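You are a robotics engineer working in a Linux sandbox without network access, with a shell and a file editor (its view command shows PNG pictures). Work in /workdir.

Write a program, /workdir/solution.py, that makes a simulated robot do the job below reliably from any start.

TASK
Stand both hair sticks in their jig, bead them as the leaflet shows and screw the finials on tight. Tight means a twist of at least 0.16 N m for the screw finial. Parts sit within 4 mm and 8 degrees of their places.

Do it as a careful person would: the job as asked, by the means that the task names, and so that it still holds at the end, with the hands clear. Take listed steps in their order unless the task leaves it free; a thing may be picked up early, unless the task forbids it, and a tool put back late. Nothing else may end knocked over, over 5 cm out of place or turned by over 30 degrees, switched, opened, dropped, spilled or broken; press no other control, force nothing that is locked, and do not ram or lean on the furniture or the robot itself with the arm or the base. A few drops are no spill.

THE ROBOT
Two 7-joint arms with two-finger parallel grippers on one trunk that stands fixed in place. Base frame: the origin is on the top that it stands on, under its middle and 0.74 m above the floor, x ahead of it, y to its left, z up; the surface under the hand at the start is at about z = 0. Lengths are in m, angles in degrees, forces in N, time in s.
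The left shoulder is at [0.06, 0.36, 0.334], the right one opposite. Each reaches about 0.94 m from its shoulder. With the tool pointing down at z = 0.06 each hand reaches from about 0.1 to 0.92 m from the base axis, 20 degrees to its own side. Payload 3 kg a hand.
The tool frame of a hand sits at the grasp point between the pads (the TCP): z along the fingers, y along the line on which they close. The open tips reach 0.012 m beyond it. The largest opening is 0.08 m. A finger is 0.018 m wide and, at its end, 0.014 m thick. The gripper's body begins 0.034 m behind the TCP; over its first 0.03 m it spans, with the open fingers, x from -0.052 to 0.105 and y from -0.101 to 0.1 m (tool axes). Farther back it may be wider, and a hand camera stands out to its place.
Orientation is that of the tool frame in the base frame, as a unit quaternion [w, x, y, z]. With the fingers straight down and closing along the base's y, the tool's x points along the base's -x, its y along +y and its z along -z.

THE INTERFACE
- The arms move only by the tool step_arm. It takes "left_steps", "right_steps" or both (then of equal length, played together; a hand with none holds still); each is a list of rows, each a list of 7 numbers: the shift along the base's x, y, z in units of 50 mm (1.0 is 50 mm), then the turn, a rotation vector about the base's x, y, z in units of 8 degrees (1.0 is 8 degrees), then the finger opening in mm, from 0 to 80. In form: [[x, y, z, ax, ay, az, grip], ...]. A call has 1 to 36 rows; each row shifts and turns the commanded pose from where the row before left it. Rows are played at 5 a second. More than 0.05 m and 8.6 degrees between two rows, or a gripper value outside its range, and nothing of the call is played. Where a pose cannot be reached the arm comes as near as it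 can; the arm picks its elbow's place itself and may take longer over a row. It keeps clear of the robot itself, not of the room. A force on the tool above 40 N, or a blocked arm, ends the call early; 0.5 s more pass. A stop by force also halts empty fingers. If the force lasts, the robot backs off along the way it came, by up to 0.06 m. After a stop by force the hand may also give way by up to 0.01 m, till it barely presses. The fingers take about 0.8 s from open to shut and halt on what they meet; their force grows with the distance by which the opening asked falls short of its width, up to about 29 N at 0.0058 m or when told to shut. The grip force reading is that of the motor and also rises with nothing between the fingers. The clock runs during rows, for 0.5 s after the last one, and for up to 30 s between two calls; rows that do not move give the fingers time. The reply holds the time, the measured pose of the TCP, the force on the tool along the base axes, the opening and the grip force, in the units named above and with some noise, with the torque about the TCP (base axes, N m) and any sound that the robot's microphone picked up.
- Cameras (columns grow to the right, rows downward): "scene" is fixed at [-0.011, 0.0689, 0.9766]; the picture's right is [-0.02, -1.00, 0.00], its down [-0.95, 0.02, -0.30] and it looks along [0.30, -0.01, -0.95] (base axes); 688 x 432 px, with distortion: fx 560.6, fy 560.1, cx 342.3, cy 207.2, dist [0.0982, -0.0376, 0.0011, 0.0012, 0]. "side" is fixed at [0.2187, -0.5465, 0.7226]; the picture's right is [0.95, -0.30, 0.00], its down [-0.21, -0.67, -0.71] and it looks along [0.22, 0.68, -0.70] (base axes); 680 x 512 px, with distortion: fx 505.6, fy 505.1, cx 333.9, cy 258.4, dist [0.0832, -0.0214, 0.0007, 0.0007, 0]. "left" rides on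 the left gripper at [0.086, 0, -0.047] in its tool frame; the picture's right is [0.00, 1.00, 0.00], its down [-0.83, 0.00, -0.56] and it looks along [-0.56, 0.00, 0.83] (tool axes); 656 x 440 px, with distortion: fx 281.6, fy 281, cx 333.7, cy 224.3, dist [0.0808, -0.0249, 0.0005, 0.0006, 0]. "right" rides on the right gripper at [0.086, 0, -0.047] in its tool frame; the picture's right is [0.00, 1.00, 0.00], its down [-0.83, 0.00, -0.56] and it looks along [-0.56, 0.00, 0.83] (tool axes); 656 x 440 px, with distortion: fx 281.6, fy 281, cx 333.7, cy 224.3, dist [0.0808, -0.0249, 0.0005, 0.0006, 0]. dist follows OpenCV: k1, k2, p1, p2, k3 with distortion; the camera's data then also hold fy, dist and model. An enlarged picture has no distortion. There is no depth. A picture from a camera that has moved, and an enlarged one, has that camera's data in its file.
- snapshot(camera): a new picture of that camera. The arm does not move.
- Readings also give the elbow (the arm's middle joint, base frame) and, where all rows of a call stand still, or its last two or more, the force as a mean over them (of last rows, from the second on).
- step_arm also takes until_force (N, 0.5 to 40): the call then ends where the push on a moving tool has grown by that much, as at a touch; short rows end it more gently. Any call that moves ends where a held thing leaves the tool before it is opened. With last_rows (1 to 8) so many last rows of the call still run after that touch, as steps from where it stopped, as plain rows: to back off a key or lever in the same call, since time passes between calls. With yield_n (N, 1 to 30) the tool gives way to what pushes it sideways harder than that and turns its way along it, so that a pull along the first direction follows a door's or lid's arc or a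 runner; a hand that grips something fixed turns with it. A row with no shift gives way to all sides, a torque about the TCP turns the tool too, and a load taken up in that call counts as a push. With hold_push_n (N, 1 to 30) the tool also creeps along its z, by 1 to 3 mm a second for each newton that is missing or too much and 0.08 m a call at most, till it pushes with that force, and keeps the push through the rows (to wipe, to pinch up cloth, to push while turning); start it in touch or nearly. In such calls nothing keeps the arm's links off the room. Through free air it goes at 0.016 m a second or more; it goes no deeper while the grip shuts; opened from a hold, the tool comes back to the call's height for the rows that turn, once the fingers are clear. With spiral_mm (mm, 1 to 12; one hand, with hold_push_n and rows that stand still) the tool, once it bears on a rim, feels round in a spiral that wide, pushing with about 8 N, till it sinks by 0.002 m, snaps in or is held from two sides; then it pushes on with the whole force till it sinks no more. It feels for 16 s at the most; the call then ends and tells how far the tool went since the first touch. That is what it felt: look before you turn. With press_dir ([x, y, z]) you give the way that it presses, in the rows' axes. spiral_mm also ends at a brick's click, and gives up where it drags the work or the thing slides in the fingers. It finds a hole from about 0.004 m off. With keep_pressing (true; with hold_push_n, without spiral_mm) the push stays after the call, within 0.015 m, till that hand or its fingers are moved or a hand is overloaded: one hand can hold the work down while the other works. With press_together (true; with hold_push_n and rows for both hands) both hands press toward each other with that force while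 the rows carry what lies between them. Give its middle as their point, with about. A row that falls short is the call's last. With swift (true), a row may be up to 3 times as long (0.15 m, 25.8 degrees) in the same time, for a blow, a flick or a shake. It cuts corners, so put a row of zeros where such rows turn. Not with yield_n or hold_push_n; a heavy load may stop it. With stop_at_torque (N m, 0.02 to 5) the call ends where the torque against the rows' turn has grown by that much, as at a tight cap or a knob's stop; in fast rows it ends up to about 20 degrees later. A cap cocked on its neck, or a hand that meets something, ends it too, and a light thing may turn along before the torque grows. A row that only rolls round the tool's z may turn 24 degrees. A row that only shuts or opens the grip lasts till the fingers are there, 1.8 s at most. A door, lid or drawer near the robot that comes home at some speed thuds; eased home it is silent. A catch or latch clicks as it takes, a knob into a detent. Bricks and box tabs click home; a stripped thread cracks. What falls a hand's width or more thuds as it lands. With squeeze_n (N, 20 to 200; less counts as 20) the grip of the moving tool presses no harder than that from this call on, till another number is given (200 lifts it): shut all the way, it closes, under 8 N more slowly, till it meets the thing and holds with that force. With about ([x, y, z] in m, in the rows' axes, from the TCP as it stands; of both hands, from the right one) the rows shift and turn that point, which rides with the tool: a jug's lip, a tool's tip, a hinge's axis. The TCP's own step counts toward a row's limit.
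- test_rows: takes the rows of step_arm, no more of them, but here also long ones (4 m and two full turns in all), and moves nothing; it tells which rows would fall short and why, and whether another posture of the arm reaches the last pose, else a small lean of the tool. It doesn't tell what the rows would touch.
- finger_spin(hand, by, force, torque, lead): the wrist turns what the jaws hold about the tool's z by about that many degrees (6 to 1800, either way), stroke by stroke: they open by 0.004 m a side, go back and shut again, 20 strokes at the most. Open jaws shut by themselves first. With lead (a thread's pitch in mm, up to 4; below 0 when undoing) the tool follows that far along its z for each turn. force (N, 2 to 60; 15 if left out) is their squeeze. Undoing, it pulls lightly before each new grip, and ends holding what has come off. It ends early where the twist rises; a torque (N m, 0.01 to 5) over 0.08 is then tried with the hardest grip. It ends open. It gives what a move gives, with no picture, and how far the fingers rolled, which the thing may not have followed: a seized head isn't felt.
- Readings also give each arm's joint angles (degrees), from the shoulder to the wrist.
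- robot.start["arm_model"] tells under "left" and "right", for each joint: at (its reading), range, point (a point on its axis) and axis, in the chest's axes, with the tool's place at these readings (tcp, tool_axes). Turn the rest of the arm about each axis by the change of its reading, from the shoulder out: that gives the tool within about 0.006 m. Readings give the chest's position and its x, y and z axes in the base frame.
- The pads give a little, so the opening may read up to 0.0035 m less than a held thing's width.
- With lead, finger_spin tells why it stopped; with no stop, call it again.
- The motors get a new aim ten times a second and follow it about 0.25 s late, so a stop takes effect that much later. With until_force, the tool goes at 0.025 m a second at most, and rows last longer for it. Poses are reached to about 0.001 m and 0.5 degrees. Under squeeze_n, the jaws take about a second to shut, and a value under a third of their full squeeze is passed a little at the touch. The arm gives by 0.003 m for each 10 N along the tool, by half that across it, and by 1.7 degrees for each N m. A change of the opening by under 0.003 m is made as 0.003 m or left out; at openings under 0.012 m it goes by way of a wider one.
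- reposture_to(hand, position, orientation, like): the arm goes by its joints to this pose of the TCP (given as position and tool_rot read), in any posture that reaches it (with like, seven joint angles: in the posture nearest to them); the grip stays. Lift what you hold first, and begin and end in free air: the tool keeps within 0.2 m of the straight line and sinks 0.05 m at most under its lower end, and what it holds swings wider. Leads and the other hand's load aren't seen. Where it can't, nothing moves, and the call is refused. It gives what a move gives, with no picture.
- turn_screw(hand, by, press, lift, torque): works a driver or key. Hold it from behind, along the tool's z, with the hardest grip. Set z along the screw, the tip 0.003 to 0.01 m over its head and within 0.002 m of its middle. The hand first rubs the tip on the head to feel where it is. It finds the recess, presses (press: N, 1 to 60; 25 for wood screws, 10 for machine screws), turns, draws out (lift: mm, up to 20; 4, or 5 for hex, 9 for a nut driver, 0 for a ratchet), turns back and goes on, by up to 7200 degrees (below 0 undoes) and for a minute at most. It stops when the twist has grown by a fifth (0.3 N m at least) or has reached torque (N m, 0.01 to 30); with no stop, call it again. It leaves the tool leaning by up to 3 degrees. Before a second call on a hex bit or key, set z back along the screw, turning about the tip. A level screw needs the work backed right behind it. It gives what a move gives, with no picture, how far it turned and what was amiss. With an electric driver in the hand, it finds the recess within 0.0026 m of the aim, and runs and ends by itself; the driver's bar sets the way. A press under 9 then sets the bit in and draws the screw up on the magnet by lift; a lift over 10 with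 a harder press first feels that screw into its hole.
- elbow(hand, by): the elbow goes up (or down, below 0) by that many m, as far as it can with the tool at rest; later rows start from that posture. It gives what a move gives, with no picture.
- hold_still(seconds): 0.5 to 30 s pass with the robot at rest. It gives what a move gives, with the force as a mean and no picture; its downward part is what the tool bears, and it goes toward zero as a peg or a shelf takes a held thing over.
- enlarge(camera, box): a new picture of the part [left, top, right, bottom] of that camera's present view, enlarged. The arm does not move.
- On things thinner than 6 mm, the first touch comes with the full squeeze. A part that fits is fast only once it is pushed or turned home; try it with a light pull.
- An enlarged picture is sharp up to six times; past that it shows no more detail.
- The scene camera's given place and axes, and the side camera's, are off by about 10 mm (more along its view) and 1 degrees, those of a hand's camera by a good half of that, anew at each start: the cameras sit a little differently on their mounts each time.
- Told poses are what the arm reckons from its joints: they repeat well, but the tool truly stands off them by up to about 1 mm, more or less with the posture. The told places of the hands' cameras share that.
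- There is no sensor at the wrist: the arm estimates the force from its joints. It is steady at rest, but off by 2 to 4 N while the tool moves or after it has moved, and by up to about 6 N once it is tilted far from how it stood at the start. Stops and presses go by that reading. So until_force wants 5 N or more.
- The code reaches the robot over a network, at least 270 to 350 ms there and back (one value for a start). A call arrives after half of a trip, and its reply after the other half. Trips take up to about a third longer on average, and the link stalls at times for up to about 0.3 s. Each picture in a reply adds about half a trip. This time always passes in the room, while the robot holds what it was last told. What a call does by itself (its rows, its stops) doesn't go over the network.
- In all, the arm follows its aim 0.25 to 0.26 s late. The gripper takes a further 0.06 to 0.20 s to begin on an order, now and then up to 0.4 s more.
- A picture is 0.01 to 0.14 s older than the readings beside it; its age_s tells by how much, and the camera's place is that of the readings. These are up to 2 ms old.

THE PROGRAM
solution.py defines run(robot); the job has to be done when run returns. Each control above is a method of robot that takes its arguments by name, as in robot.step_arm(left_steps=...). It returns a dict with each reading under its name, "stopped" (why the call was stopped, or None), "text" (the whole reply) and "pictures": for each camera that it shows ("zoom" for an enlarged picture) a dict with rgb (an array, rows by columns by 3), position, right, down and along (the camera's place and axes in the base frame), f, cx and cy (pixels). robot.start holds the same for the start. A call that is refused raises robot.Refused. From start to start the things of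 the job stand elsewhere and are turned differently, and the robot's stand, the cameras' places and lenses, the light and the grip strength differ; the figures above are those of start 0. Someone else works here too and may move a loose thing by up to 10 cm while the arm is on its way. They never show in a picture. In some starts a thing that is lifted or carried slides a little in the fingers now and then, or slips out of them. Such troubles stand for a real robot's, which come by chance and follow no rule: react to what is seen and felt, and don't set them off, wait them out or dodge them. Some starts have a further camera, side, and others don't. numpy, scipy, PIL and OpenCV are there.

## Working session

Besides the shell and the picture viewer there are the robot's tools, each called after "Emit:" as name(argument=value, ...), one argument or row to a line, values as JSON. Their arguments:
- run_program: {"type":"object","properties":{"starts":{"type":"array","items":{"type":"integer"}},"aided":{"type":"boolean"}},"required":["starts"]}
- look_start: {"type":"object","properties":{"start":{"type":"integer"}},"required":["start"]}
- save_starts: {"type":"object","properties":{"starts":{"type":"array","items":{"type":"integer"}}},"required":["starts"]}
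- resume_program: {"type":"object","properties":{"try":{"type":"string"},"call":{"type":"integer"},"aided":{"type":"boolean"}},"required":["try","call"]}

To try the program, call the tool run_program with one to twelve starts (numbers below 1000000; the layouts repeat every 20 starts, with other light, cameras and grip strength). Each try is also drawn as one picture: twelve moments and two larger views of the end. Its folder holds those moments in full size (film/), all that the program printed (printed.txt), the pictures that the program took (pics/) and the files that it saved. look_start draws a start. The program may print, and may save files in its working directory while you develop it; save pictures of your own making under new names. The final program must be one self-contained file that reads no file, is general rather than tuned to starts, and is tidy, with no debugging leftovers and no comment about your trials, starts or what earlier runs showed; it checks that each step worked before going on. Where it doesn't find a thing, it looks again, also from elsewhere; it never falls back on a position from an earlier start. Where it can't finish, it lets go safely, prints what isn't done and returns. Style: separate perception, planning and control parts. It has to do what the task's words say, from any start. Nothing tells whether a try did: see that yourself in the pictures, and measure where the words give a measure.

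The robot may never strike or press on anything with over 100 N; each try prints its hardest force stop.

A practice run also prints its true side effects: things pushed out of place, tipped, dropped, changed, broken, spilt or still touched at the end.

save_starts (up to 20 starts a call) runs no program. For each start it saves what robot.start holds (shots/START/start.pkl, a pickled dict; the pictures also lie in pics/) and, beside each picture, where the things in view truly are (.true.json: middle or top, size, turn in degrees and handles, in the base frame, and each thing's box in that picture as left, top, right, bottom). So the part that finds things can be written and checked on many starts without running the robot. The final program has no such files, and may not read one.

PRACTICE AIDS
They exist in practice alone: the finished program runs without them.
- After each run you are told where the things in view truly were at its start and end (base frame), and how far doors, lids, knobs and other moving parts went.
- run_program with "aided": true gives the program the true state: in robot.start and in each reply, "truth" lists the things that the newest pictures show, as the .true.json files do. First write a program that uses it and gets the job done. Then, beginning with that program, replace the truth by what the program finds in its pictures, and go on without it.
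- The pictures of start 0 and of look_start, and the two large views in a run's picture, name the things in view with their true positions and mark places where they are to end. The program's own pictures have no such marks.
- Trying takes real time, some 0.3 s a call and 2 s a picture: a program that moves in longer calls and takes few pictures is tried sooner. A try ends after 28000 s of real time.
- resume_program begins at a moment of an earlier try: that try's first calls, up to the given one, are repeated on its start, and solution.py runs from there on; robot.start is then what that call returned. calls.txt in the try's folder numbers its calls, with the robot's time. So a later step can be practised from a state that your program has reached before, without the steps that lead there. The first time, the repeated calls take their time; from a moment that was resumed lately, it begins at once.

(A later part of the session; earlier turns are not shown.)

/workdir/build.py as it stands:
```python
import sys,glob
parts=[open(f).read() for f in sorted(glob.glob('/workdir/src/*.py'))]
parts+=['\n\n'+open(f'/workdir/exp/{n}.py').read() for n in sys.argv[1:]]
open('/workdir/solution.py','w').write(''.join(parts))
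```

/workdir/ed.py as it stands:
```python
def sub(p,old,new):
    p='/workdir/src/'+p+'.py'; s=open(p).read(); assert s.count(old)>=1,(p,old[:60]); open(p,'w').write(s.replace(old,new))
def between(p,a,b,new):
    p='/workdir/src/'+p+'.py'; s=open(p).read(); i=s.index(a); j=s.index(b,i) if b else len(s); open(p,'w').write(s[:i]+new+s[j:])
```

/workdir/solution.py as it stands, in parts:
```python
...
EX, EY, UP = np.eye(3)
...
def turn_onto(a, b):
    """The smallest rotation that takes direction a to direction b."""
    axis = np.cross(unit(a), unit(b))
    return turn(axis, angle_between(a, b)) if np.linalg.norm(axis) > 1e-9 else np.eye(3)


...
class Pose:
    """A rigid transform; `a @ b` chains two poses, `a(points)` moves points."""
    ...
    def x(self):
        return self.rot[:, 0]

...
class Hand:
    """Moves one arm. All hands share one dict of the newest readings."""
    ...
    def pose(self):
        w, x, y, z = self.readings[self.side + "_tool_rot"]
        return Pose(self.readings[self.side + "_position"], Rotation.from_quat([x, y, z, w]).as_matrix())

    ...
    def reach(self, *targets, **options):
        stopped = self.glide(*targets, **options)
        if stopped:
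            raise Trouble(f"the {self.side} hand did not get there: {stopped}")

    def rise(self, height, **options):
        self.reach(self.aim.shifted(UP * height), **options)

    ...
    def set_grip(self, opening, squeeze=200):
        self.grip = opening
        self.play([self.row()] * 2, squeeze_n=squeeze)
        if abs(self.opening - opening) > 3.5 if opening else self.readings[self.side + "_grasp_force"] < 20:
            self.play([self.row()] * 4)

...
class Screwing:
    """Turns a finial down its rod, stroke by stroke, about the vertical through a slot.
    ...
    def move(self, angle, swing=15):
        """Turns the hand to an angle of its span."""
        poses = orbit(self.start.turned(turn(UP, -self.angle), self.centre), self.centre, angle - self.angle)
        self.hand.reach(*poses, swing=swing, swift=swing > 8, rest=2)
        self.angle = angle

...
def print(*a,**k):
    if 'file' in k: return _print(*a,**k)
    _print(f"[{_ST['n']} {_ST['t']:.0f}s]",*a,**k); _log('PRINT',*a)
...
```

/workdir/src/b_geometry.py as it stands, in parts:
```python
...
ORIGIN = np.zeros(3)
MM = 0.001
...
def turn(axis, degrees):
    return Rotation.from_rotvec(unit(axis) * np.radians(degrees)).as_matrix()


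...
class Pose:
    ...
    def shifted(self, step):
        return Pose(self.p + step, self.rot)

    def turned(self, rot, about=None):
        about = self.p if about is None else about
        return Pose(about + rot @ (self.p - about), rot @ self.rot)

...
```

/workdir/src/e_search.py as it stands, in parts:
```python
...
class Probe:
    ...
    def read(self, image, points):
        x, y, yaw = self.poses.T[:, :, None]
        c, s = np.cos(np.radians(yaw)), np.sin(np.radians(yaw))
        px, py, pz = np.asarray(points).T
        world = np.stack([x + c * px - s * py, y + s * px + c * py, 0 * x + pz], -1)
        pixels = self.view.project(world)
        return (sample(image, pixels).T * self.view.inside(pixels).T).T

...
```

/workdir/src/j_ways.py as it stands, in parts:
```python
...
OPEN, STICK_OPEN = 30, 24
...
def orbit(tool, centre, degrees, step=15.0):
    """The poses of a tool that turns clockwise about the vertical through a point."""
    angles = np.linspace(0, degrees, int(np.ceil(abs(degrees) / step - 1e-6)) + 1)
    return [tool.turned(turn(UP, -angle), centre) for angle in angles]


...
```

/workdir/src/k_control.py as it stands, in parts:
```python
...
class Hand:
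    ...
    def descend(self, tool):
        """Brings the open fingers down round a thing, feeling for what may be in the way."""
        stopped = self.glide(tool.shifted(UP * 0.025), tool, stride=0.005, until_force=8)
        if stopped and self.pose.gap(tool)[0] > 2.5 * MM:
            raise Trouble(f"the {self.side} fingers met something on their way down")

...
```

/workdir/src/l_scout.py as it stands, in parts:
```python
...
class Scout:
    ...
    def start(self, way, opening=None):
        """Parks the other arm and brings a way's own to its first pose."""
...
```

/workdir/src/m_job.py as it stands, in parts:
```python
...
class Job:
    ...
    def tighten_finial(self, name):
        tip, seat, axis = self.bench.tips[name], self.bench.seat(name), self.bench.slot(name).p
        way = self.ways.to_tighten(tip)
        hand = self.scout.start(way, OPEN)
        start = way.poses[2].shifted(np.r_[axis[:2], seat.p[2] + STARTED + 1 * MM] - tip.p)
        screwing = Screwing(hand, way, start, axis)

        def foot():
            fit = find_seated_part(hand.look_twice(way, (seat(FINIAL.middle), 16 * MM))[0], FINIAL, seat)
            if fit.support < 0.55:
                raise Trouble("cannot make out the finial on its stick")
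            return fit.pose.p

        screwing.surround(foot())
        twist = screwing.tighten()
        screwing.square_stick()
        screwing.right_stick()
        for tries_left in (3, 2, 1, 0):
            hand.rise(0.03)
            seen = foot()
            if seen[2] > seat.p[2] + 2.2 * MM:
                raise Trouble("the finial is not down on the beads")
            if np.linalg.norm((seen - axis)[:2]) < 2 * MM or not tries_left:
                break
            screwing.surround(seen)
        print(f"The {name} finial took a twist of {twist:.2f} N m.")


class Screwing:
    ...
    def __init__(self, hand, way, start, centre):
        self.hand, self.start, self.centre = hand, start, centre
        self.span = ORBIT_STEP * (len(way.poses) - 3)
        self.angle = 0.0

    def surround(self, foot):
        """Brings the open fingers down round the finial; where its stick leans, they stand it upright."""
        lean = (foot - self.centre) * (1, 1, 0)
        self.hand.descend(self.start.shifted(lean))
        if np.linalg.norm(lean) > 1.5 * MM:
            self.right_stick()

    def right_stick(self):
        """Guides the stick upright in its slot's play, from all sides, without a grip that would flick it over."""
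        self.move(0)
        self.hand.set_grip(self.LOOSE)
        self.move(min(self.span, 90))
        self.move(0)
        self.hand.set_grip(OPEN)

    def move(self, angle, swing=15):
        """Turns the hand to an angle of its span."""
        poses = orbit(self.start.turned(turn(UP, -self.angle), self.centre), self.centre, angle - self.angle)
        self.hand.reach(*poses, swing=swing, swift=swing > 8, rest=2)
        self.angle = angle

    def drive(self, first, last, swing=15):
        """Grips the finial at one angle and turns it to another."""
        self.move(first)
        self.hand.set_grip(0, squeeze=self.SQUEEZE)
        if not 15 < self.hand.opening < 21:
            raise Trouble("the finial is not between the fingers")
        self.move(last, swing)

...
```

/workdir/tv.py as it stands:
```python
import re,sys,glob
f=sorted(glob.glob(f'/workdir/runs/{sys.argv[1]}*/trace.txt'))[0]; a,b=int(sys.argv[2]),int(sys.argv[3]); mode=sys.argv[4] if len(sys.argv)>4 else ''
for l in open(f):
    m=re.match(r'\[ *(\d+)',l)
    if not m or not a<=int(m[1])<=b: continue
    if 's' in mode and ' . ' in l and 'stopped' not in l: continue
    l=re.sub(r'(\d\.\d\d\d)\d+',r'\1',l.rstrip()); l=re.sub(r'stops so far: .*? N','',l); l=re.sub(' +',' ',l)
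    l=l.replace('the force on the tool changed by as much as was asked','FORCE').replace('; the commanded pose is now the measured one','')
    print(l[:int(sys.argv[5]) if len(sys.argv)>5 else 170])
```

```bash
cd /workdir; cat > exp/e12.py <<'E'
def _setup(robot,side):
    class P: arms={'left':None,'right':None}
    globals()['Eye']=lambda *a: None
    rd={}; rd.update(robot.hold_still(seconds=0.5))
    h=Hand(robot,side,rd,P); h.grip=30
    return h,rd
def run(robot):
    h,rd=_setup(robot,'left'); c=np.array([0.2852,-0.0593,0.2003])
    def tr(tag):
        t=robot.snapshot(camera='left')['truth']
        f=[x for x in t if x['name']=='screw finial' and abs(x['centre'][1]+0.06)<0.015 and x['centre'][2]>0.15]
        s=[x for x in t if x['name']=='hair stick' and abs(x['centre'][1]+0.06)<0.015]
        print(f"{rd['time']:.0f}",tag,[(round(x['centre'][0]*1000-285,1),round(x['centre'][1]*1000+60,1),round(x['centre'][2]*1000,1),x['yaw']) for x in f+s],'g%.1f'%h.opening)
        return np.array(f[0]['centre']) if f else c
    rot=turn_onto(h.pose.z,-UP)@h.pose.rot
    class W: poses=[0]*11
    s=Screwing(h,W,Pose(c,rot),c)
    def down(): 
        p=tr('before'); h.reach(Pose((p[0],p[1],0.23),rot)); h.reach(Pose((p[0],p[1],c[2]),rot),stride=0.005); s.angle=0; s.move(0)
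    def up():
        h.rise(0.03); tr('up'); rd.update(robot.hold_still(seconds=20)); tr('later')
    h.reach(Pose(c+UP*0.03,rot)); tr('start')
    print('--- present way'); down(); h.set_grip(20.5); tr('shut'); s.move(90); tr('90'); s.move(45); tr('45'); s.move(0); tr('0'); h.set_grip(30); up()
    print('--- open at 90'); down(); h.set_grip(20.5); s.move(90); tr('90'); h.set_grip(30); tr('open'); up()
    print('--- grip at 90'); down(); s.move(90); h.set_grip(0,squeeze=20); tr('grip'); h.set_grip(30); tr('open'); up()
    print('--- grip and lift at 90'); down(); s.move(90); h.set_grip(0,squeeze=20); h.rise(0.003,rest=2); tr('lift'); h.rise(-0.003,rest=2); tr('set'); h.set_grip(30); tr('open'); up()
    print('--- grip and lift at 0'); down(); h.set_grip(0,squeeze=20); h.rise(0.003,rest=2); tr('lift'); h.rise(-0.003,rest=2); tr('set'); h.set_grip(30); tr('open'); up()
E
cp solution.py tmp/sol_trace.py; python3 build.py e12
```

```text
(no output)
```

Emit:
resume_program(
  try="031_start151",
  call=488,
  aided=true,
)

```text
start 151: the program ran to its end; ended at 1067 s after 80 calls; force stops 0; side effects: none; picture: runs/032_start151/film.png
truly, at the start (base frame, m): hair stick middle [0.241, 0.24, 0.025], turned -2.0 degrees; spacer bead middle [0.359, -0.238, 0.024], turned -67.0 degrees; round bead middle [0.29, -0.321, 0.028], turned -67.0 degrees; barrel bead middle [0.296, -0.21, 0.028], turned -67.0 degrees; round bead middle [0.404, -0.219, 0.028], turned -67.0 degrees; spacer bead middle [0.334, -0.302, 0.024], turned -67.0 degrees; hair stick middle [0.291, 0.238, 0.025], turned -2.0 degrees; round bead middle [0.251, -0.228, 0.028], turned -67.0 degrees; barrel bead middle [0.379, -0.284, 0.028], turned -67.0 degrees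; barrel bead middle [0.315, -0.256, 0.028], turned -67.0 degrees; round bead middle [0.384, -0.173, 0.028], turned -67.0 degrees; screw finial middle [0.271, -0.275, 0.03], turned 113.0 degrees; screw finial middle [0.423, -0.265, 0.03], turned 113.0 degrees; bead board middle [0.337, -0.247, 0.013], turned -67.0 degrees; leaflet middle [0.59, -0.073, 0.133], turned -85.0 degrees; snap pearl middle [0.397, -0.5, 0.027], turned 90.0 degrees
truly, at the end (base frame, m): hair stick middle [0.285, 0.02, 0.102], turned -90.0 degrees; spacer bead middle [0.285, 0.02, 0.183], turned -68.0 degrees; round bead middle [0.285, 0.019, 0.14], turned -33.0 degrees; barrel bead middle [0.285, 0.02, 0.156], turned -67.0 degrees; round bead middle [0.285, -0.058, 0.132], turned -79.0 degrees; spacer bead middle [0.285, 0.02, 0.129], turned -66.0 degrees; hair stick middle [0.286, -0.058, 0.102], turned -90.0 degrees; round bead middle [0.285, 0.019, 0.171], turned -37.0 degrees; barrel bead middle [0.285, -0.057, 0.148], turned -51.0 degrees; barrel bead middle [0.285, -0.057, 0.164], turned -80.0 degrees; round bead middle [0.285, -0.057, 0.179], turned -80.0 degrees; screw finial middle [0.271, -0.275, 0.03], turned 113.0 degrees; screw finial middle [0.286, -0.056, 0.197], turned 94.0 degrees; bead board middle [0.337, -0.247, 0.013], turned -67.0 degrees; leaflet middle [0.59, -0.073, 0.133], turned -85.0 degrees; stick rest middle [0.267, 0.256, 0.011], turned -92.0 degrees
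872 start [(-4.0, 2.0, 197.0, 94.0), (-2.0, 1.0, 102.0, -90.0)] g29.9
--- present way
872 before [(-4.0, 2.0, 197.0, 94.0), (-2.0, 1.0, 102.0, -90.0)] g29.9
879 shut [(-4.0, 2.0, 197.0, 94.0), (-2.0, 1.0, 102.0, -90.0)] g20.9
882 90 [(0.0, 5.0, 197.0, 94.0), (0.0, 2.0, 102.0, -90.0)] g20.9
885 45 [(-2.0, 5.0, 197.0, 94.0), (-1.0, 2.0, 102.0, -90.0)] g20.9
887 0 [(-4.0, 2.0, 197.0, 94.0), (-2.0, 1.0, 102.0, -90.0)] g20.9
890 up [(-4.0, 2.0, 197.0, 94.0), (-2.0, 1.0, 102.0, -90.0)] g29.9
912 later [(-4.0, 2.0, 197.0, 94.0), (-2.0, 1.0, 102.0, -90.0)] g29.9
--- open at 90
912 before [(-4.0, 2.0, 197.0, 94.0), (-2.0, 1.0, 102.0, -90.0)] g29.9
921 90 [(-1.0, 5.0, 197.0, 94.0), (0.0, 2.0, 102.0, -90.0)] g20.9
923 open [(-1.0, 5.0, 197.0, 94.0), (0.0, 2.0, 102.0, -90.0)] g29.9
925 up [(-1.0, 5.0, 197.0, 94.0), (0.0, 2.0, 102.0, -90.0)] g29.9
946 later [(-1.0, 5.0, 197.0, 94.0), (0.0, 2.0, 102.0, -90.0)] g29.9
--- grip at 90
946 before [(-1.0, 5.0, 197.0, 94.0), (0.0, 2.0, 102.0, -90.0)] g29.9
960 grip [(0.0, 5.0, 197.0, 94.0), (1.0, 2.0, 102.0, -90.0)] g18.4
962 open [(0.0, 5.0, 197.0, 94.0), (0.0, 2.0, 102.0, -90.0)] g30.4
964 up [(0.0, 5.0, 197.0, 94.0), (0.0, 2.0, 102.0, -90.0)] g30.4
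985 later [(0.0, 5.0, 197.0, 94.0), (0.0, 2.0, 102.0, -90.0)] g30.4
--- grip and lift at 90
985 before [(0.0, 5.0, 197.0, 94.0), (0.0, 2.0, 102.0, -90.0)] g30.4
1000 lift [(1.0, 5.0, 200.0, 94.0), (1.0, 2.0, 105.0, -90.0)] g18.4
1002 set [(1.0, 5.0, 197.0, 94.0), (1.0, 2.0, 102.0, -90.0)] g18.4
1004 open [(1.0, 4.0, 197.0, 94.0), (1.0, 2.0, 102.0, -90.0)] g30.4
1006 up [(1.0, 4.0, 197.0, 94.0), (1.0, 2.0, 102.0, -90.0)] g30.4
1027 later [(1.0, 4.0, 197.0, 94.0), (1.0, 2.0, 102.0, -90.0)] g30.4
--- grip and lift at 0
1027 before [(1.0, 4.0, 197.0, 94.0), (1.0, 2.0, 102.0, -90.0)] g30.4
1040 lift [(1.0, 2.0, 200.0, 94.0), (1.0, 1.0, 105.0, -90.0)] g18.5
1042 set [(1.0, 2.0, 198.0, 94.0), (1.0, 1.0, 103.0, -90.0)] g18.5
1044 open [(1.0, 4.0, 197.0, 94.0), (1.0, 2.0, 102.0, -90.0)] g30.5
1045 up [(1.0, 4.0, 197.0, 94.0), (1.0, 2.0, 102.0, -90.0)] g30.5
1066 later [(1.0, 4.0, 197.0, 94.0), (1.0, 2.0, 102.0, -90.0)] g30.5
```

```bash
cd /workdir; python3 - <<'E'
exec(open('ed.py').read())
between('m_job','    def surround(self, foot):','    def drive(self','''    def surround(self, foot):
        """Brings the open fingers down round the finial, and stands its stick upright if it leans."""
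        lean = (foot - self.centre) * (1, 1, 0)
        self.hand.descend(self.start.shifted(lean))
        self.angle = 0.0
        if np.linalg.norm(lean) > 1.5 * MM:
            self.right_stick(lean)

    def right_stick(self, lean):
        """Nudges the stick against its lean from two sides, further each time. A grip would flick it over."""
        self.overshoot = self.overshoot - 0.3 * lean
        for angle in (0, min(self.span, 90)):
            self.move(angle, aside=self.overshoot)
            self.hand.set_grip(self.LOOSE)
            self.hand.set_grip(OPEN)

    def move(self, angle, swing=15, aside=ORIGIN):
        """Turns the hand to an angle of its span."""
        poses = orbit(self.start.turned(turn(UP, -self.angle), self.centre), self.centre, angle - self.angle)
        self.hand.reach(*(pose.shifted(aside) for pose in poses), swing=swing, swift=swing > 8, rest=2)
        self.angle = angle

''')
sub('m_job','''        self.angle = 0.0

    def surround''','''        self.angle, self.overshoot = 0.0, ORIGIN

    def surround''')
sub('m_job','''        screwing.right_stick()
        for tries_left in (3, 2, 1, 0):''','''        for tries_left in (4, 3, 2, 1, 0):''')
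E
cat > exp/e12.py <<'E'
def _setup(robot,side):
    class P: arms={'left':None,'right':None}
    globals()['Eye']=lambda *a: None
    rd={}; rd.update(robot.hold_still(seconds=0.5))
    h=Hand(robot,side,rd,P); h.grip=30
    return h,rd
def run(robot):
    h,rd=_setup(robot,'left'); c0=np.array([0.2845,-0.0612,0.2003]); true=np.array([0.285,-0.06,0])
    def tr():
        t=robot.snapshot(camera='left')['truth']
        f=[x for x in t if x['name']=='screw finial' and abs(x['centre'][1]+0.06)<0.015 and x['centre'][2]>0.15]
        return (np.array(f[0]['centre'])-true)*(1,1,0)
    rot=turn_onto(h.pose.z,-UP)@h.pose.rot
    class W: poses=[0]*11
    rng=np.random.default_rng(1)
    def top(): h.rise(0.03); h.reach(Pose(c0+UP*0.03,rot),swing=15,swift=True)
    h.reach(Pose(c0+UP*0.03,rot))
    for k in range(18):
        e=np.r_[rng.uniform(-1.4,1.4,2),0]*MM if k else np.array([0.7,1.9,0])*MM; c=c0+e
        if k:
            s=Screwing(h,W,Pose(c0,rot),c0); th=np.radians(k*100); aside=np.array([np.cos(th),np.sin(th),0])*5.5*MM
            h.descend(Pose(c0+tr(),rot))
            for a in (0,90): s.move(a,aside=aside); h.set_grip(20.5); h.set_grip(30)
            top()
        s=Screwing(h,W,Pose(c,rot),c); out=[]
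        for n in range(5):
            off=tr(); out.append(tuple(np.round(off[:2]*1000).astype(int).tolist()))
            lean=off-e
            if np.linalg.norm(lean)<2*MM or n==4: break
            s.surround(c+lean); top()
        print(k,'e',np.round(e[:2]*1000,1),out)
E
python3 build.py e12
```

```text
(no output)
```

Emit:
resume_program(
  try="031_start151",
  call=488,
  aided=true,
)

```text
start 151: the program ran to its end; ended at 1647 s after 500 calls; force stops 0; side effects: none; picture: runs/033_start151/film.png
truly, at the start (base frame, m): hair stick middle [0.241, 0.24, 0.025], turned -2.0 degrees; spacer bead middle [0.359, -0.238, 0.024], turned -67.0 degrees; round bead middle [0.29, -0.321, 0.028], turned -67.0 degrees; barrel bead middle [0.296, -0.21, 0.028], turned -67.0 degrees; round bead middle [0.404, -0.219, 0.028], turned -67.0 degrees; spacer bead middle [0.334, -0.302, 0.024], turned -67.0 degrees; hair stick middle [0.291, 0.238, 0.025], turned -2.0 degrees; round bead middle [0.251, -0.228, 0.028], turned -67.0 degrees; barrel bead middle [0.379, -0.284, 0.028], turned -67.0 degrees; barrel bead middle [0.315, -0.256, 0.028], turned -67.0 degrees; round bead middle [0.384, -0.173, 0.028], turned -67.0 degrees; screw finial middle [0.271, -0.275, 0.03], turned 113.0 degrees; screw finial middle [0.423, -0.265, 0.03], turned 113.0 degrees; bead board middle [0.337, -0.247, 0.013], turned -67.0 degrees; leaflet middle [0.59, -0.073, 0.133], turned -85.0 degrees; snap pearl middle [0.397, -0.5, 0.027], turned 90.0 degrees
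truly, at the end (base frame, m): hair stick middle [0.285, 0.02, 0.102], turned -90.0 degrees; spacer bead middle [0.285, 0.02, 0.183], turned -68.0 degrees; round bead middle [0.285, 0.019, 0.14], turned -33.0 degrees; barrel bead middle [0.285, 0.02, 0.156], turned -67.0 degrees; round bead middle [0.285, -0.06, 0.132], turned -79.0 degrees; spacer bead middle [0.285, 0.02, 0.129], turned -66.0 degrees; hair stick middle [0.285, -0.06, 0.102], turned -90.0 degrees; round bead middle [0.285, 0.019, 0.171], turned -37.0 degrees; barrel bead middle [0.285, -0.06, 0.148], turned -51.0 degrees; barrel bead middle [0.285, -0.06, 0.164], turned -80.0 degrees; round bead middle [0.285, -0.06, 0.179], turned -80.0 degrees; screw finial middle [0.271, -0.275, 0.03], turned 113.0 degrees; screw finial middle [0.286, -0.06, 0.197], turned 94.0 degrees; bead board middle [0.337, -0.247, 0.013], turned -67.0 degrees; leaflet middle [0.59, -0.073, 0.133], turned -85.0 degrees; stick rest middle [0.267, 0.256, 0.011], turned -92.0 degrees
0 e [0.7 1.9] [(-4, 2), (2, 4), (0, 0), (0, 0), (0, 0)]
1 e [0.  1.3] [(-3, 5), (1, 0)]
2 e [-1.   1.3] [(-4, -4), (-1, 0)]
3 e [-0.5 -0.2] [(2, -4), (-3, 0), (-3, 0), (0, 1)]
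4 e [ 0.9 -0.3] [(3, 3), (-1, -3), (0, 0)]
5 e [ 0.1 -1.3] [(-4, 3), (0, -3)]
6 e [0.7 0.1] [(-4, -4), (1, 0)]
7 e [-0.5  0.8] [(4, -3), (-2, -3), (-2, 3), (-2, 1)]
8 e [-0.6 -0.1] [(1, 5), (-2, -3), (0, 0)]
9 e [-1.  -0.3] [(-4, -3), (0, 0)]
10 e [-0.8 -0.7] [(0, -1)]
11 e [ 0.7 -0.6] [(4, 0), (-2, -3), (0, 1)]
12 e [-0.   1.3] [(-4, 4), (0, 0)]
13 e [1.3 0.6] [(-4, -4), (1, 0)]
14 e [ 0.1 -0.6] [(3, -4), (-2, -4), (-1, 0)]
15 e [-1.   1.3] [(2, 4), (-4, 0), (-4, 0), (-3, 0), (0, 0)]
16 e [ 0.  -1.1] [(-4, 0), (0, -3)]
17 e [0.3 0.8] [(-4, -4), (1, 0)]
```

```bash
cd /workdir; python3 - <<'E'
exec(open('ed.py').read())
sub('m_job','for tries_left in (4, 3, 2, 1, 0):','for tries_left in range(5, -1, -1):')
E
python3 tv.py 031_start149 76 125 s 210; echo; python3 tv.py 031_start150 78 112 s 210; grep -n "force\b.*N\|above\|stopped" runs/031_start149/trace.txt | grep -iv "until\|touch" | cut -c1-330 | head
```

```text
[ 80 138.0] find_stick_again [80] sup 0.78 p (246.2 285.2 25.1) z [ 0.366 -0.931 -0.001] yaw 21.5 0.1s
[ 85 147.4] to_stand right None 1.3s
[ 85 147.4] PRINT Trouble at 'stand the left stick': neither arm can reach there
[ 86 151.4] to_lay right way right cost 0.42 n 2 p (340.0 430.0 105.0) z [ 0.31 0.39 -0.87] j [ 66. 60. 8. 68. -33. 27. -137.] 0.3s
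[ 91 165.1] . r step put_away/lay_down (340.2 430.2 15.2) g7.3 F [-1.6, -1.4, 0.6] Mz 0.08 gf 30.1 stopped in row 9 (right hand): FORCE; the commanded pose now lies on the row's line, as far along as the tool g
[ 97 177.1] to_look way left cost 0.23 n 2 p (329.4 67.4 242.6) z [-0.31 0.18 -0.93] j [ 44. -7. 1. 138. 6. 69. -168.] 0.7s
[103 187.0] find_standing_stick [101, 103] sup 0.13 p (235.4 70.1 8.3) z [-0.003 -0.005 1. ] yaw 89.2 0.1s
[103 187.0] to_look way left cost 0.13 n 2 p (318.3 166.3 212.6) z [-0.49 0.28 -0.83] j [ 36. -7. -1. 144. 3. 77. 4.] 0.6s
[107 195.1] search rest [107] 0.2s
[107 195.1] search stick [107] 0.998; (332.0 413.3 0.0) yaw -129.0 0.7s
[107 195.1] to_look way left cost 1.48 n 2 p (351.8 398.1 168.5) z [-0.21 -0.26 -0.94] j [-37. -20. 26. 163. 26. 54. 19.] 0.2s
[113 203.8] find_lying_stick [111, 113] sup 0.93 p (390.6 491.8 2.0) z [-0.624 -0.78 0.039] yaw -38.7 4.1s
[113 203.8] to_take_for_standing way right cost 0.49 n 2 p (340.2 428.8 103.9) z [ 0.29 0.36 -0.88] j [ 64. 61. 11. 67. -34. 30. -138.]; (390.4 491.5 2.5) yaw -38.7; StickGrasp(along=0.076, lean=30, roll=0, cos
[122 225.1] find_stick_again [122] sup 0.86 p (388.5 490.6 2.0) z [-0.624 -0.78 0.039] yaw -38.7 0.1s
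[124 229.6] . r step take_stick/descend (338.3 427.3 15.2) g24.4 F [-0.9, -0.7, 3.8] Mz 0.1 gf 0.0 stopped in row 7 (right hand): the force on the tool passed its limit at 40 N (the readings are from after the 

[ 82 151.6] find_stick_again [82] sup 0.76 p (222.0 351.5 23.9) z [ 0.286 -0.958 -0.001] yaw 16.6 0.1s
[ 87 161.0] to_stand right None 0.1s
[ 87 161.0] PRINT Trouble at 'stand the left stick': neither arm can reach there
[ 88 163.7] to_lay right way right cost 1.86 n 2 p (380.0 400.0 105.0) z [-0.15 0.48 -0.87] j [ 80. 62. -24. 65. 60. 44. 104.] 0.3s
[100 186.3] to_look way right cost 0.20 n 2 p (298.3 53.1 260.1) z [ 0.05 0.09 -0.99] j [ 60. -9. -0. 142. -0. 41. 0.] 0.7s
[106 195.1] find_standing_stick [104, 106] sup 0.13 p (285.5 119.5 10.5) z [-0.024 -0.015 1. ] yaw 91.4 0.2s
[106 195.1] to_look way right cost 0.22 n 2 p (286.3 229.3 212.6) z [-0.49 0.28 -0.83] j [ 54. 23. 8. 108. 39. 55. 67.] 0.6s
[109 199.8] search rest [109] 0.2s
[109 199.8] search stick [109] 0.998; (380.0 382.3 0.0) yaw -73.0 0.8s
[109 199.8] to_look way right cost 1.00 n 2 p (369.0 332.7 162.6) z [-0.16 0.54 -0.83] j [ 49. 41. 19. 94. 30. 25. 108.] 0.2s
61:[ 68  114.7]  . r step insert_stick/lower_stick (236.5 -9.6 88.4) g7.3 F [2.2, 1.7, 1.1] Mz -0.01 gf 29.9 stopped in row 14 (right hand): the force on the tool changed by as much as was asked; the commanded pose now lies on the row's line, as far along as the tool g
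88:[ 91  165.1]  . r step put_away/lay_down (340.2 430.2 15.2) g7.3 F [-1.6, -1.4, 0.6] Mz 0.08 gf 30.1 stopped in row 9 (right hand): the force on the tool changed by as much as was asked; the commanded pose now lies on the row's line, as far along as the tool go
124:[124  229.6]  . r step take_stick/descend (338.3 427.3 15.2) g24.4 F [-0.9, -0.7, 3.8] Mz 0.1 gf 0.0 stops so far: 1, the hardest at 40 N stopped in row 7 (right hand): the force on the tool passed its limit at 40 N (the readings are from after the stop); the commanded pose is now the measured one
142:[142  263.7]  . r step insert_stick/lower_stick (245.4 70.8 92.2) g7.1 F [0.8, 2.6, 0.4] Mz 0.02 gf 30.4 stops so far: 1, the hardest at 40 N stopped in row 14 (right hand): the force on the tool changed by as much as was asked; the commanded pose now lies on the row's line, as far along as the tool g
376:[357  594.6]  . l step start_finial/set_on_rod (234.9 -10.2 203.2) g18.1 F [-0.4, -0.8, -0.1] Mz -0.16 gf 30.1 stops so far: 1, the hardest at 40 N stopped in row 6 (left hand): the force on the tool changed by as much as was asked; the commanded pose now lies on the row's line, as far along as the tool got
493:[456  826.9]  . l step start_finial/set_on_rod (236.0 69.5 203.1) g18.1 F [-0.6, -0.7, 0.7] Mz 0.03 gf 30.6 stops so far: 1, the hardest at 40 N stopped in row 5 (left hand): the force on the tool changed by as much as was asked; the commanded pose now lies on the row's line, as far along as the tool got
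```

```bash
cd /workdir; awk -F'[][]' '{split($2,a," "); if (a[1]>=69 && a[1]<=92) print}' runs/031_start149/trace.txt | cut -c1-235; echo ...; awk -F'[][]' '{split($2,a," "); if (a[1]>=121 && a[1]<=128) print}' runs/031_start149/trace.txt | cut -c1-200; echo;  awk -F'[][]' '{split($2,a," "); if (a[1]>=70 && a[1]<=87) print}' runs/031_start150/trace.txt | grep -v " \. " | cut -c1-300; grep -n "to_take_for_standing" runs/031_start149/trace.txt | cut -c1-300
```

```text
[ 69  116.3]  . r step release/set_grip (236.5 -9.7 88.3) g30.2 F [1.9, 2.1, 0.1] Mz -0.01 gf 0.0
[ 70  118.9]  . r step insert_stick/withdraw (266.6 -9.4 155.6) g30.2 F [0.9, 2.4, -1.8] Mz -0.02 gf 0.0
[ 72  121.2]  . l step <lambda>/look_twice (110.7 68.3 310.6) g79.9 F [0.6, -0.5, -0.7] Mz -0.12 gf 0.1
[ 73  121.2] find_standing_stick [71, 73] sup 0.94 p (234.7 -8.7 12.0) z [ 0.002 -0.006  1.   ] yaw 97.1 0.2s
[ 73  121.2] ===== stand the left stick
[ 73  121.2] to_take_for_standing  way right cost 1.77 n 2 p (274.7 214.5 116.9) z [-0.18  0.46 -0.87] j [ 78.  26.  -9. 121.  69.  24.  77.]; (246.5 286.4 24.7) yaw 21.4; StickGrasp(along=0.076, lean=30, roll=0, cost=0.0) 1.9s
[ 74  125.8]  . l repo park/park (276.2 210.3 361.9) g79.9 F [-0.3, -1.4, -1.0] Mz -0.1 gf 0.1 j [12, -56, 12, 158, 20, 82, -2]
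[ 75  128.0]  . l repo park/park (357.2 359.8 601.3) g79.9 F [-0.5, -0.2, -1.6] Mz -0.09 gf 0.0 j [-1, -40, 1, 115, 1, 105, -1]
[ 76  129.5]  . r step open_to/set_grip (266.7 -9.4 155.5) g24.4 F [0.7, 2.3, -1.6] Mz -0.02 gf 0.1
[ 77  133.0]  . r repo stand_stick/take_stick (314.8 140.7 252.0) g24.4 F [0.3, 0.5, -1.8] Mz -0.24 gf 0.0 j [50, 9, 4, 122, 45, 58, -52]
[ 78  137.0]  . r repo stand_stick/take_stick (274.8 214.7 117.3) g24.4 F [0.5, 0.1, -0.4] Mz 0.03 gf 0.2 j [75, 26, -5, 121, 68, 23, 77]
[ 79  138.0]  . r step stand_stick/take_stick (274.8 214.7 117.4) g24.4 F [0.6, 0.0, -0.5] Mz 0.03 gf 0.0
[ 80  138.0] find_stick_again [80] sup 0.78 p (246.2 285.2 25.1) z [ 0.366 -0.931 -0.001] yaw 21.5 0.1s
[ 81  140.2]  . r step stand_stick/take_stick (274.3 213.0 56.5) g24.4 F [-0.8, 0.0, -0.3] Mz 0.06 gf 0.1
[ 82  142.4]  . r step take_stick/descend (274.8 213.1 26.8) g24.4 F [-0.9, 0.3, 0.3] Mz -0.03 gf 0.0
[ 83  144.0]  . r step take/set_grip (274.7 213.2 26.9) g7.3 F [-0.9, 0.6, 0.3] Mz -0.03 gf 30.3
[ 84  145.6]  . r step stand_stick/take_stick (274.5 213.4 42.0) g7.3 F [0.3, -0.6, -0.6] Mz -0.2 gf 30.0
[ 85  147.4]  . r step stand_stick/take_stick (274.4 212.7 142.0) g7.3 F [0.4, 0.2, -1.1] Mz -0.03 gf 30.4
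[ 85  147.4] to_stand right  None 1.3s
[ 85  147.4] PRINT Trouble at 'stand the left stick': neither arm can reach there
[ 86  151.4]  . r step clear_hands/back_off (274.6 213.3 221.8) g7.3 F [0.9, -0.3, -1.1] Mz -0.04 gf 30.2
[ 86  151.4] to_lay right  way right cost 0.42 n 2 p (340.0 430.0 105.0) z [ 0.31  0.39 -0.87] j [  66.   60.    8.   68.  -33.   27. -137.] 0.3s
[ 87  155.7]  . r repo put_away/lay_down (441.8 239.3 306.8) g7.3 F [-0.8, -1.0, 0.1] Mz -0.07 gf 30.1 j [67, 21, -11, 100, 8, 41, -15]
[ 88  159.7]  . r repo put_away/lay_down (339.6 430.4 104.5) g7.3 F [-0.1, -1.3, 1.0] Mz 0.28 gf 29.9 j [65, 60, 8, 68, -35, 27, -136]
[ 89  160.7]  . r step put_away/lay_down (339.8 430.3 104.7) g7.3 F [0.5, -1.1, 1.1] Mz 0.24 gf 30.0
[ 90  162.4]  . r step put_away/lay_down (340.2 430.1 29.3) g7.3 F [-0.3, -0.9, -0.7] Mz 0.05 gf 29.9
[ 91  165.1]  . r step put_away/lay_down (340.2 430.2 15.2) g7.3 F [-1.6, -1.4, 0.6] Mz 0.08 gf 30.1 stopped in row 9 (right hand): the force on the tool changed by as much as was asked; the commanded pose now lies on the row's line, a
[ 92  166.5]  . r step release/set_grip (340.3 430.2 15.2) g19.3 F [-1.2, -1.2, 0.0] Mz 0.08 gf 0.0
...
[121  225.1]  . r step stand_stick/take_stick (340.6 428.0 104.0) g24.4 F [-0.9, -0.8, -0.7] Mz -0.05 gf 0.1
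[122  225.1] find_stick_again [122] sup 0.86 p (388.5 490.6 2.0) z [-0.624 -0.78   0.039] yaw -38.7 0.1s
[123  227.3]  . r step stand_stick/take_stick (338.7 427.2 44.0) g24.4 F [-0.7, -0.4, -0.4] Mz 0.06 gf 0.1
[124  229.6]  . r step take_stick/descend (338.3 427.3 15.2) g24.4 F [-0.9, -0.7, 3.8] Mz 0.1 gf 0.0 stops so far: 1, the hardest at 40 N stopped in row 7 (right hand): the force on the tool passed it
[125  231.3]  . r step take/set_grip (338.3 427.2 15.2) g7.1 F [-1.1, -0.9, 2.1] Mz 0.14 gf 29.8 stops so far: 1, the hardest at 40 N
[126  232.9]  . r step stand_stick/take_stick (337.9 427.5 30.4) g7.1 F [-0.4, -0.8, -0.6] Mz -0.14 gf 30.0 stops so far: 1, the hardest at 40 N
[127  234.7]  . r step stand_stick/take_stick (337.9 427.4 130.2) g7.1 F [-0.4, -1.5, -1.2] Mz 0.11 gf 30.0 stops so far: 1, the hardest at 40 N
[127  234.7] to_stand right  way right cost 0.46 n 4 p (244.4 69.7 172.0) z [-0.87  0.   -0.5 ] j [  40.   24.   11.  118.   39.   85. -149.] 1.5s
[128  238.3]  . r repo stand_stick/insert_stick (323.2 197.9 269.0) g7.1 F [0.3, -0.2, -0.9] Mz -0.07 gf 29.9 j [55, 20, 8, 100, 7, 69, -144] stops so far: 1, the hardest at 40 N

[ 74  133.6] find_standing_stick [72, 74] sup 0.95 p (284.4 40.4 10.3) z [0.005 0.006 1.   ] yaw 82.4 0.2s
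[ 74  133.6] ===== stand the left stick
[ 74  133.6] to_take_for_standing  way right cost 3.72 n 2 p (244.8 279.3 117.2) z [-0.14  0.48 -0.87] j [ 73.  32.   2. 113.  57.  17.  96.]; (222.7 353.3 24.9) yaw 16.6; StickGrasp(along=0.076, lean=30, roll=0, cost=0.0) 1.8s
[ 82  151.6] find_stick_again [82] sup 0.76 p (222.0 351.5 23.9) z [ 0.286 -0.958 -0.001] yaw 16.6 0.1s
[ 87  161.0] to_stand right  None 0.1s
[ 87  161.0] PRINT Trouble at 'stand the left stick': neither arm can reach there
37:[ 44   57.9] to_take_for_standing  way right cost 1.36 n 2 p (321.2 232.9 116.9) z [-0.18  0.47 -0.87] j [ 60.  30.   6. 115.  54.  23.  85.]; (293.1 304.8 24.7) yaw 21.3; StickGrasp(along=0.076, lean=30, roll=0, cost=0.0) 3.1s
67:[ 73  121.2] to_take_for_standing  way right cost 1.77 n 2 p (274.7 214.5 116.9) z [-0.18  0.46 -0.87] j [ 78.  26.  -9. 121.  69.  24.  77.]; (246.5 286.4 24.7) yaw 21.4; StickGrasp(along=0.076, lean=30, roll=0, cost=0.0) 1.9s
113:[113  203.8] to_take_for_standing  way right cost 0.49 n 2 p (340.2 428.8 103.9) z [ 0.29  0.36 -0.88] j [  64.   61.   11.   67.  -34.   30. -138.]; (390.4 491.5 2.5) yaw -38.7; StickGrasp(along=0.076, lean=30, roll=0, cost=0.0) 1.9s
```

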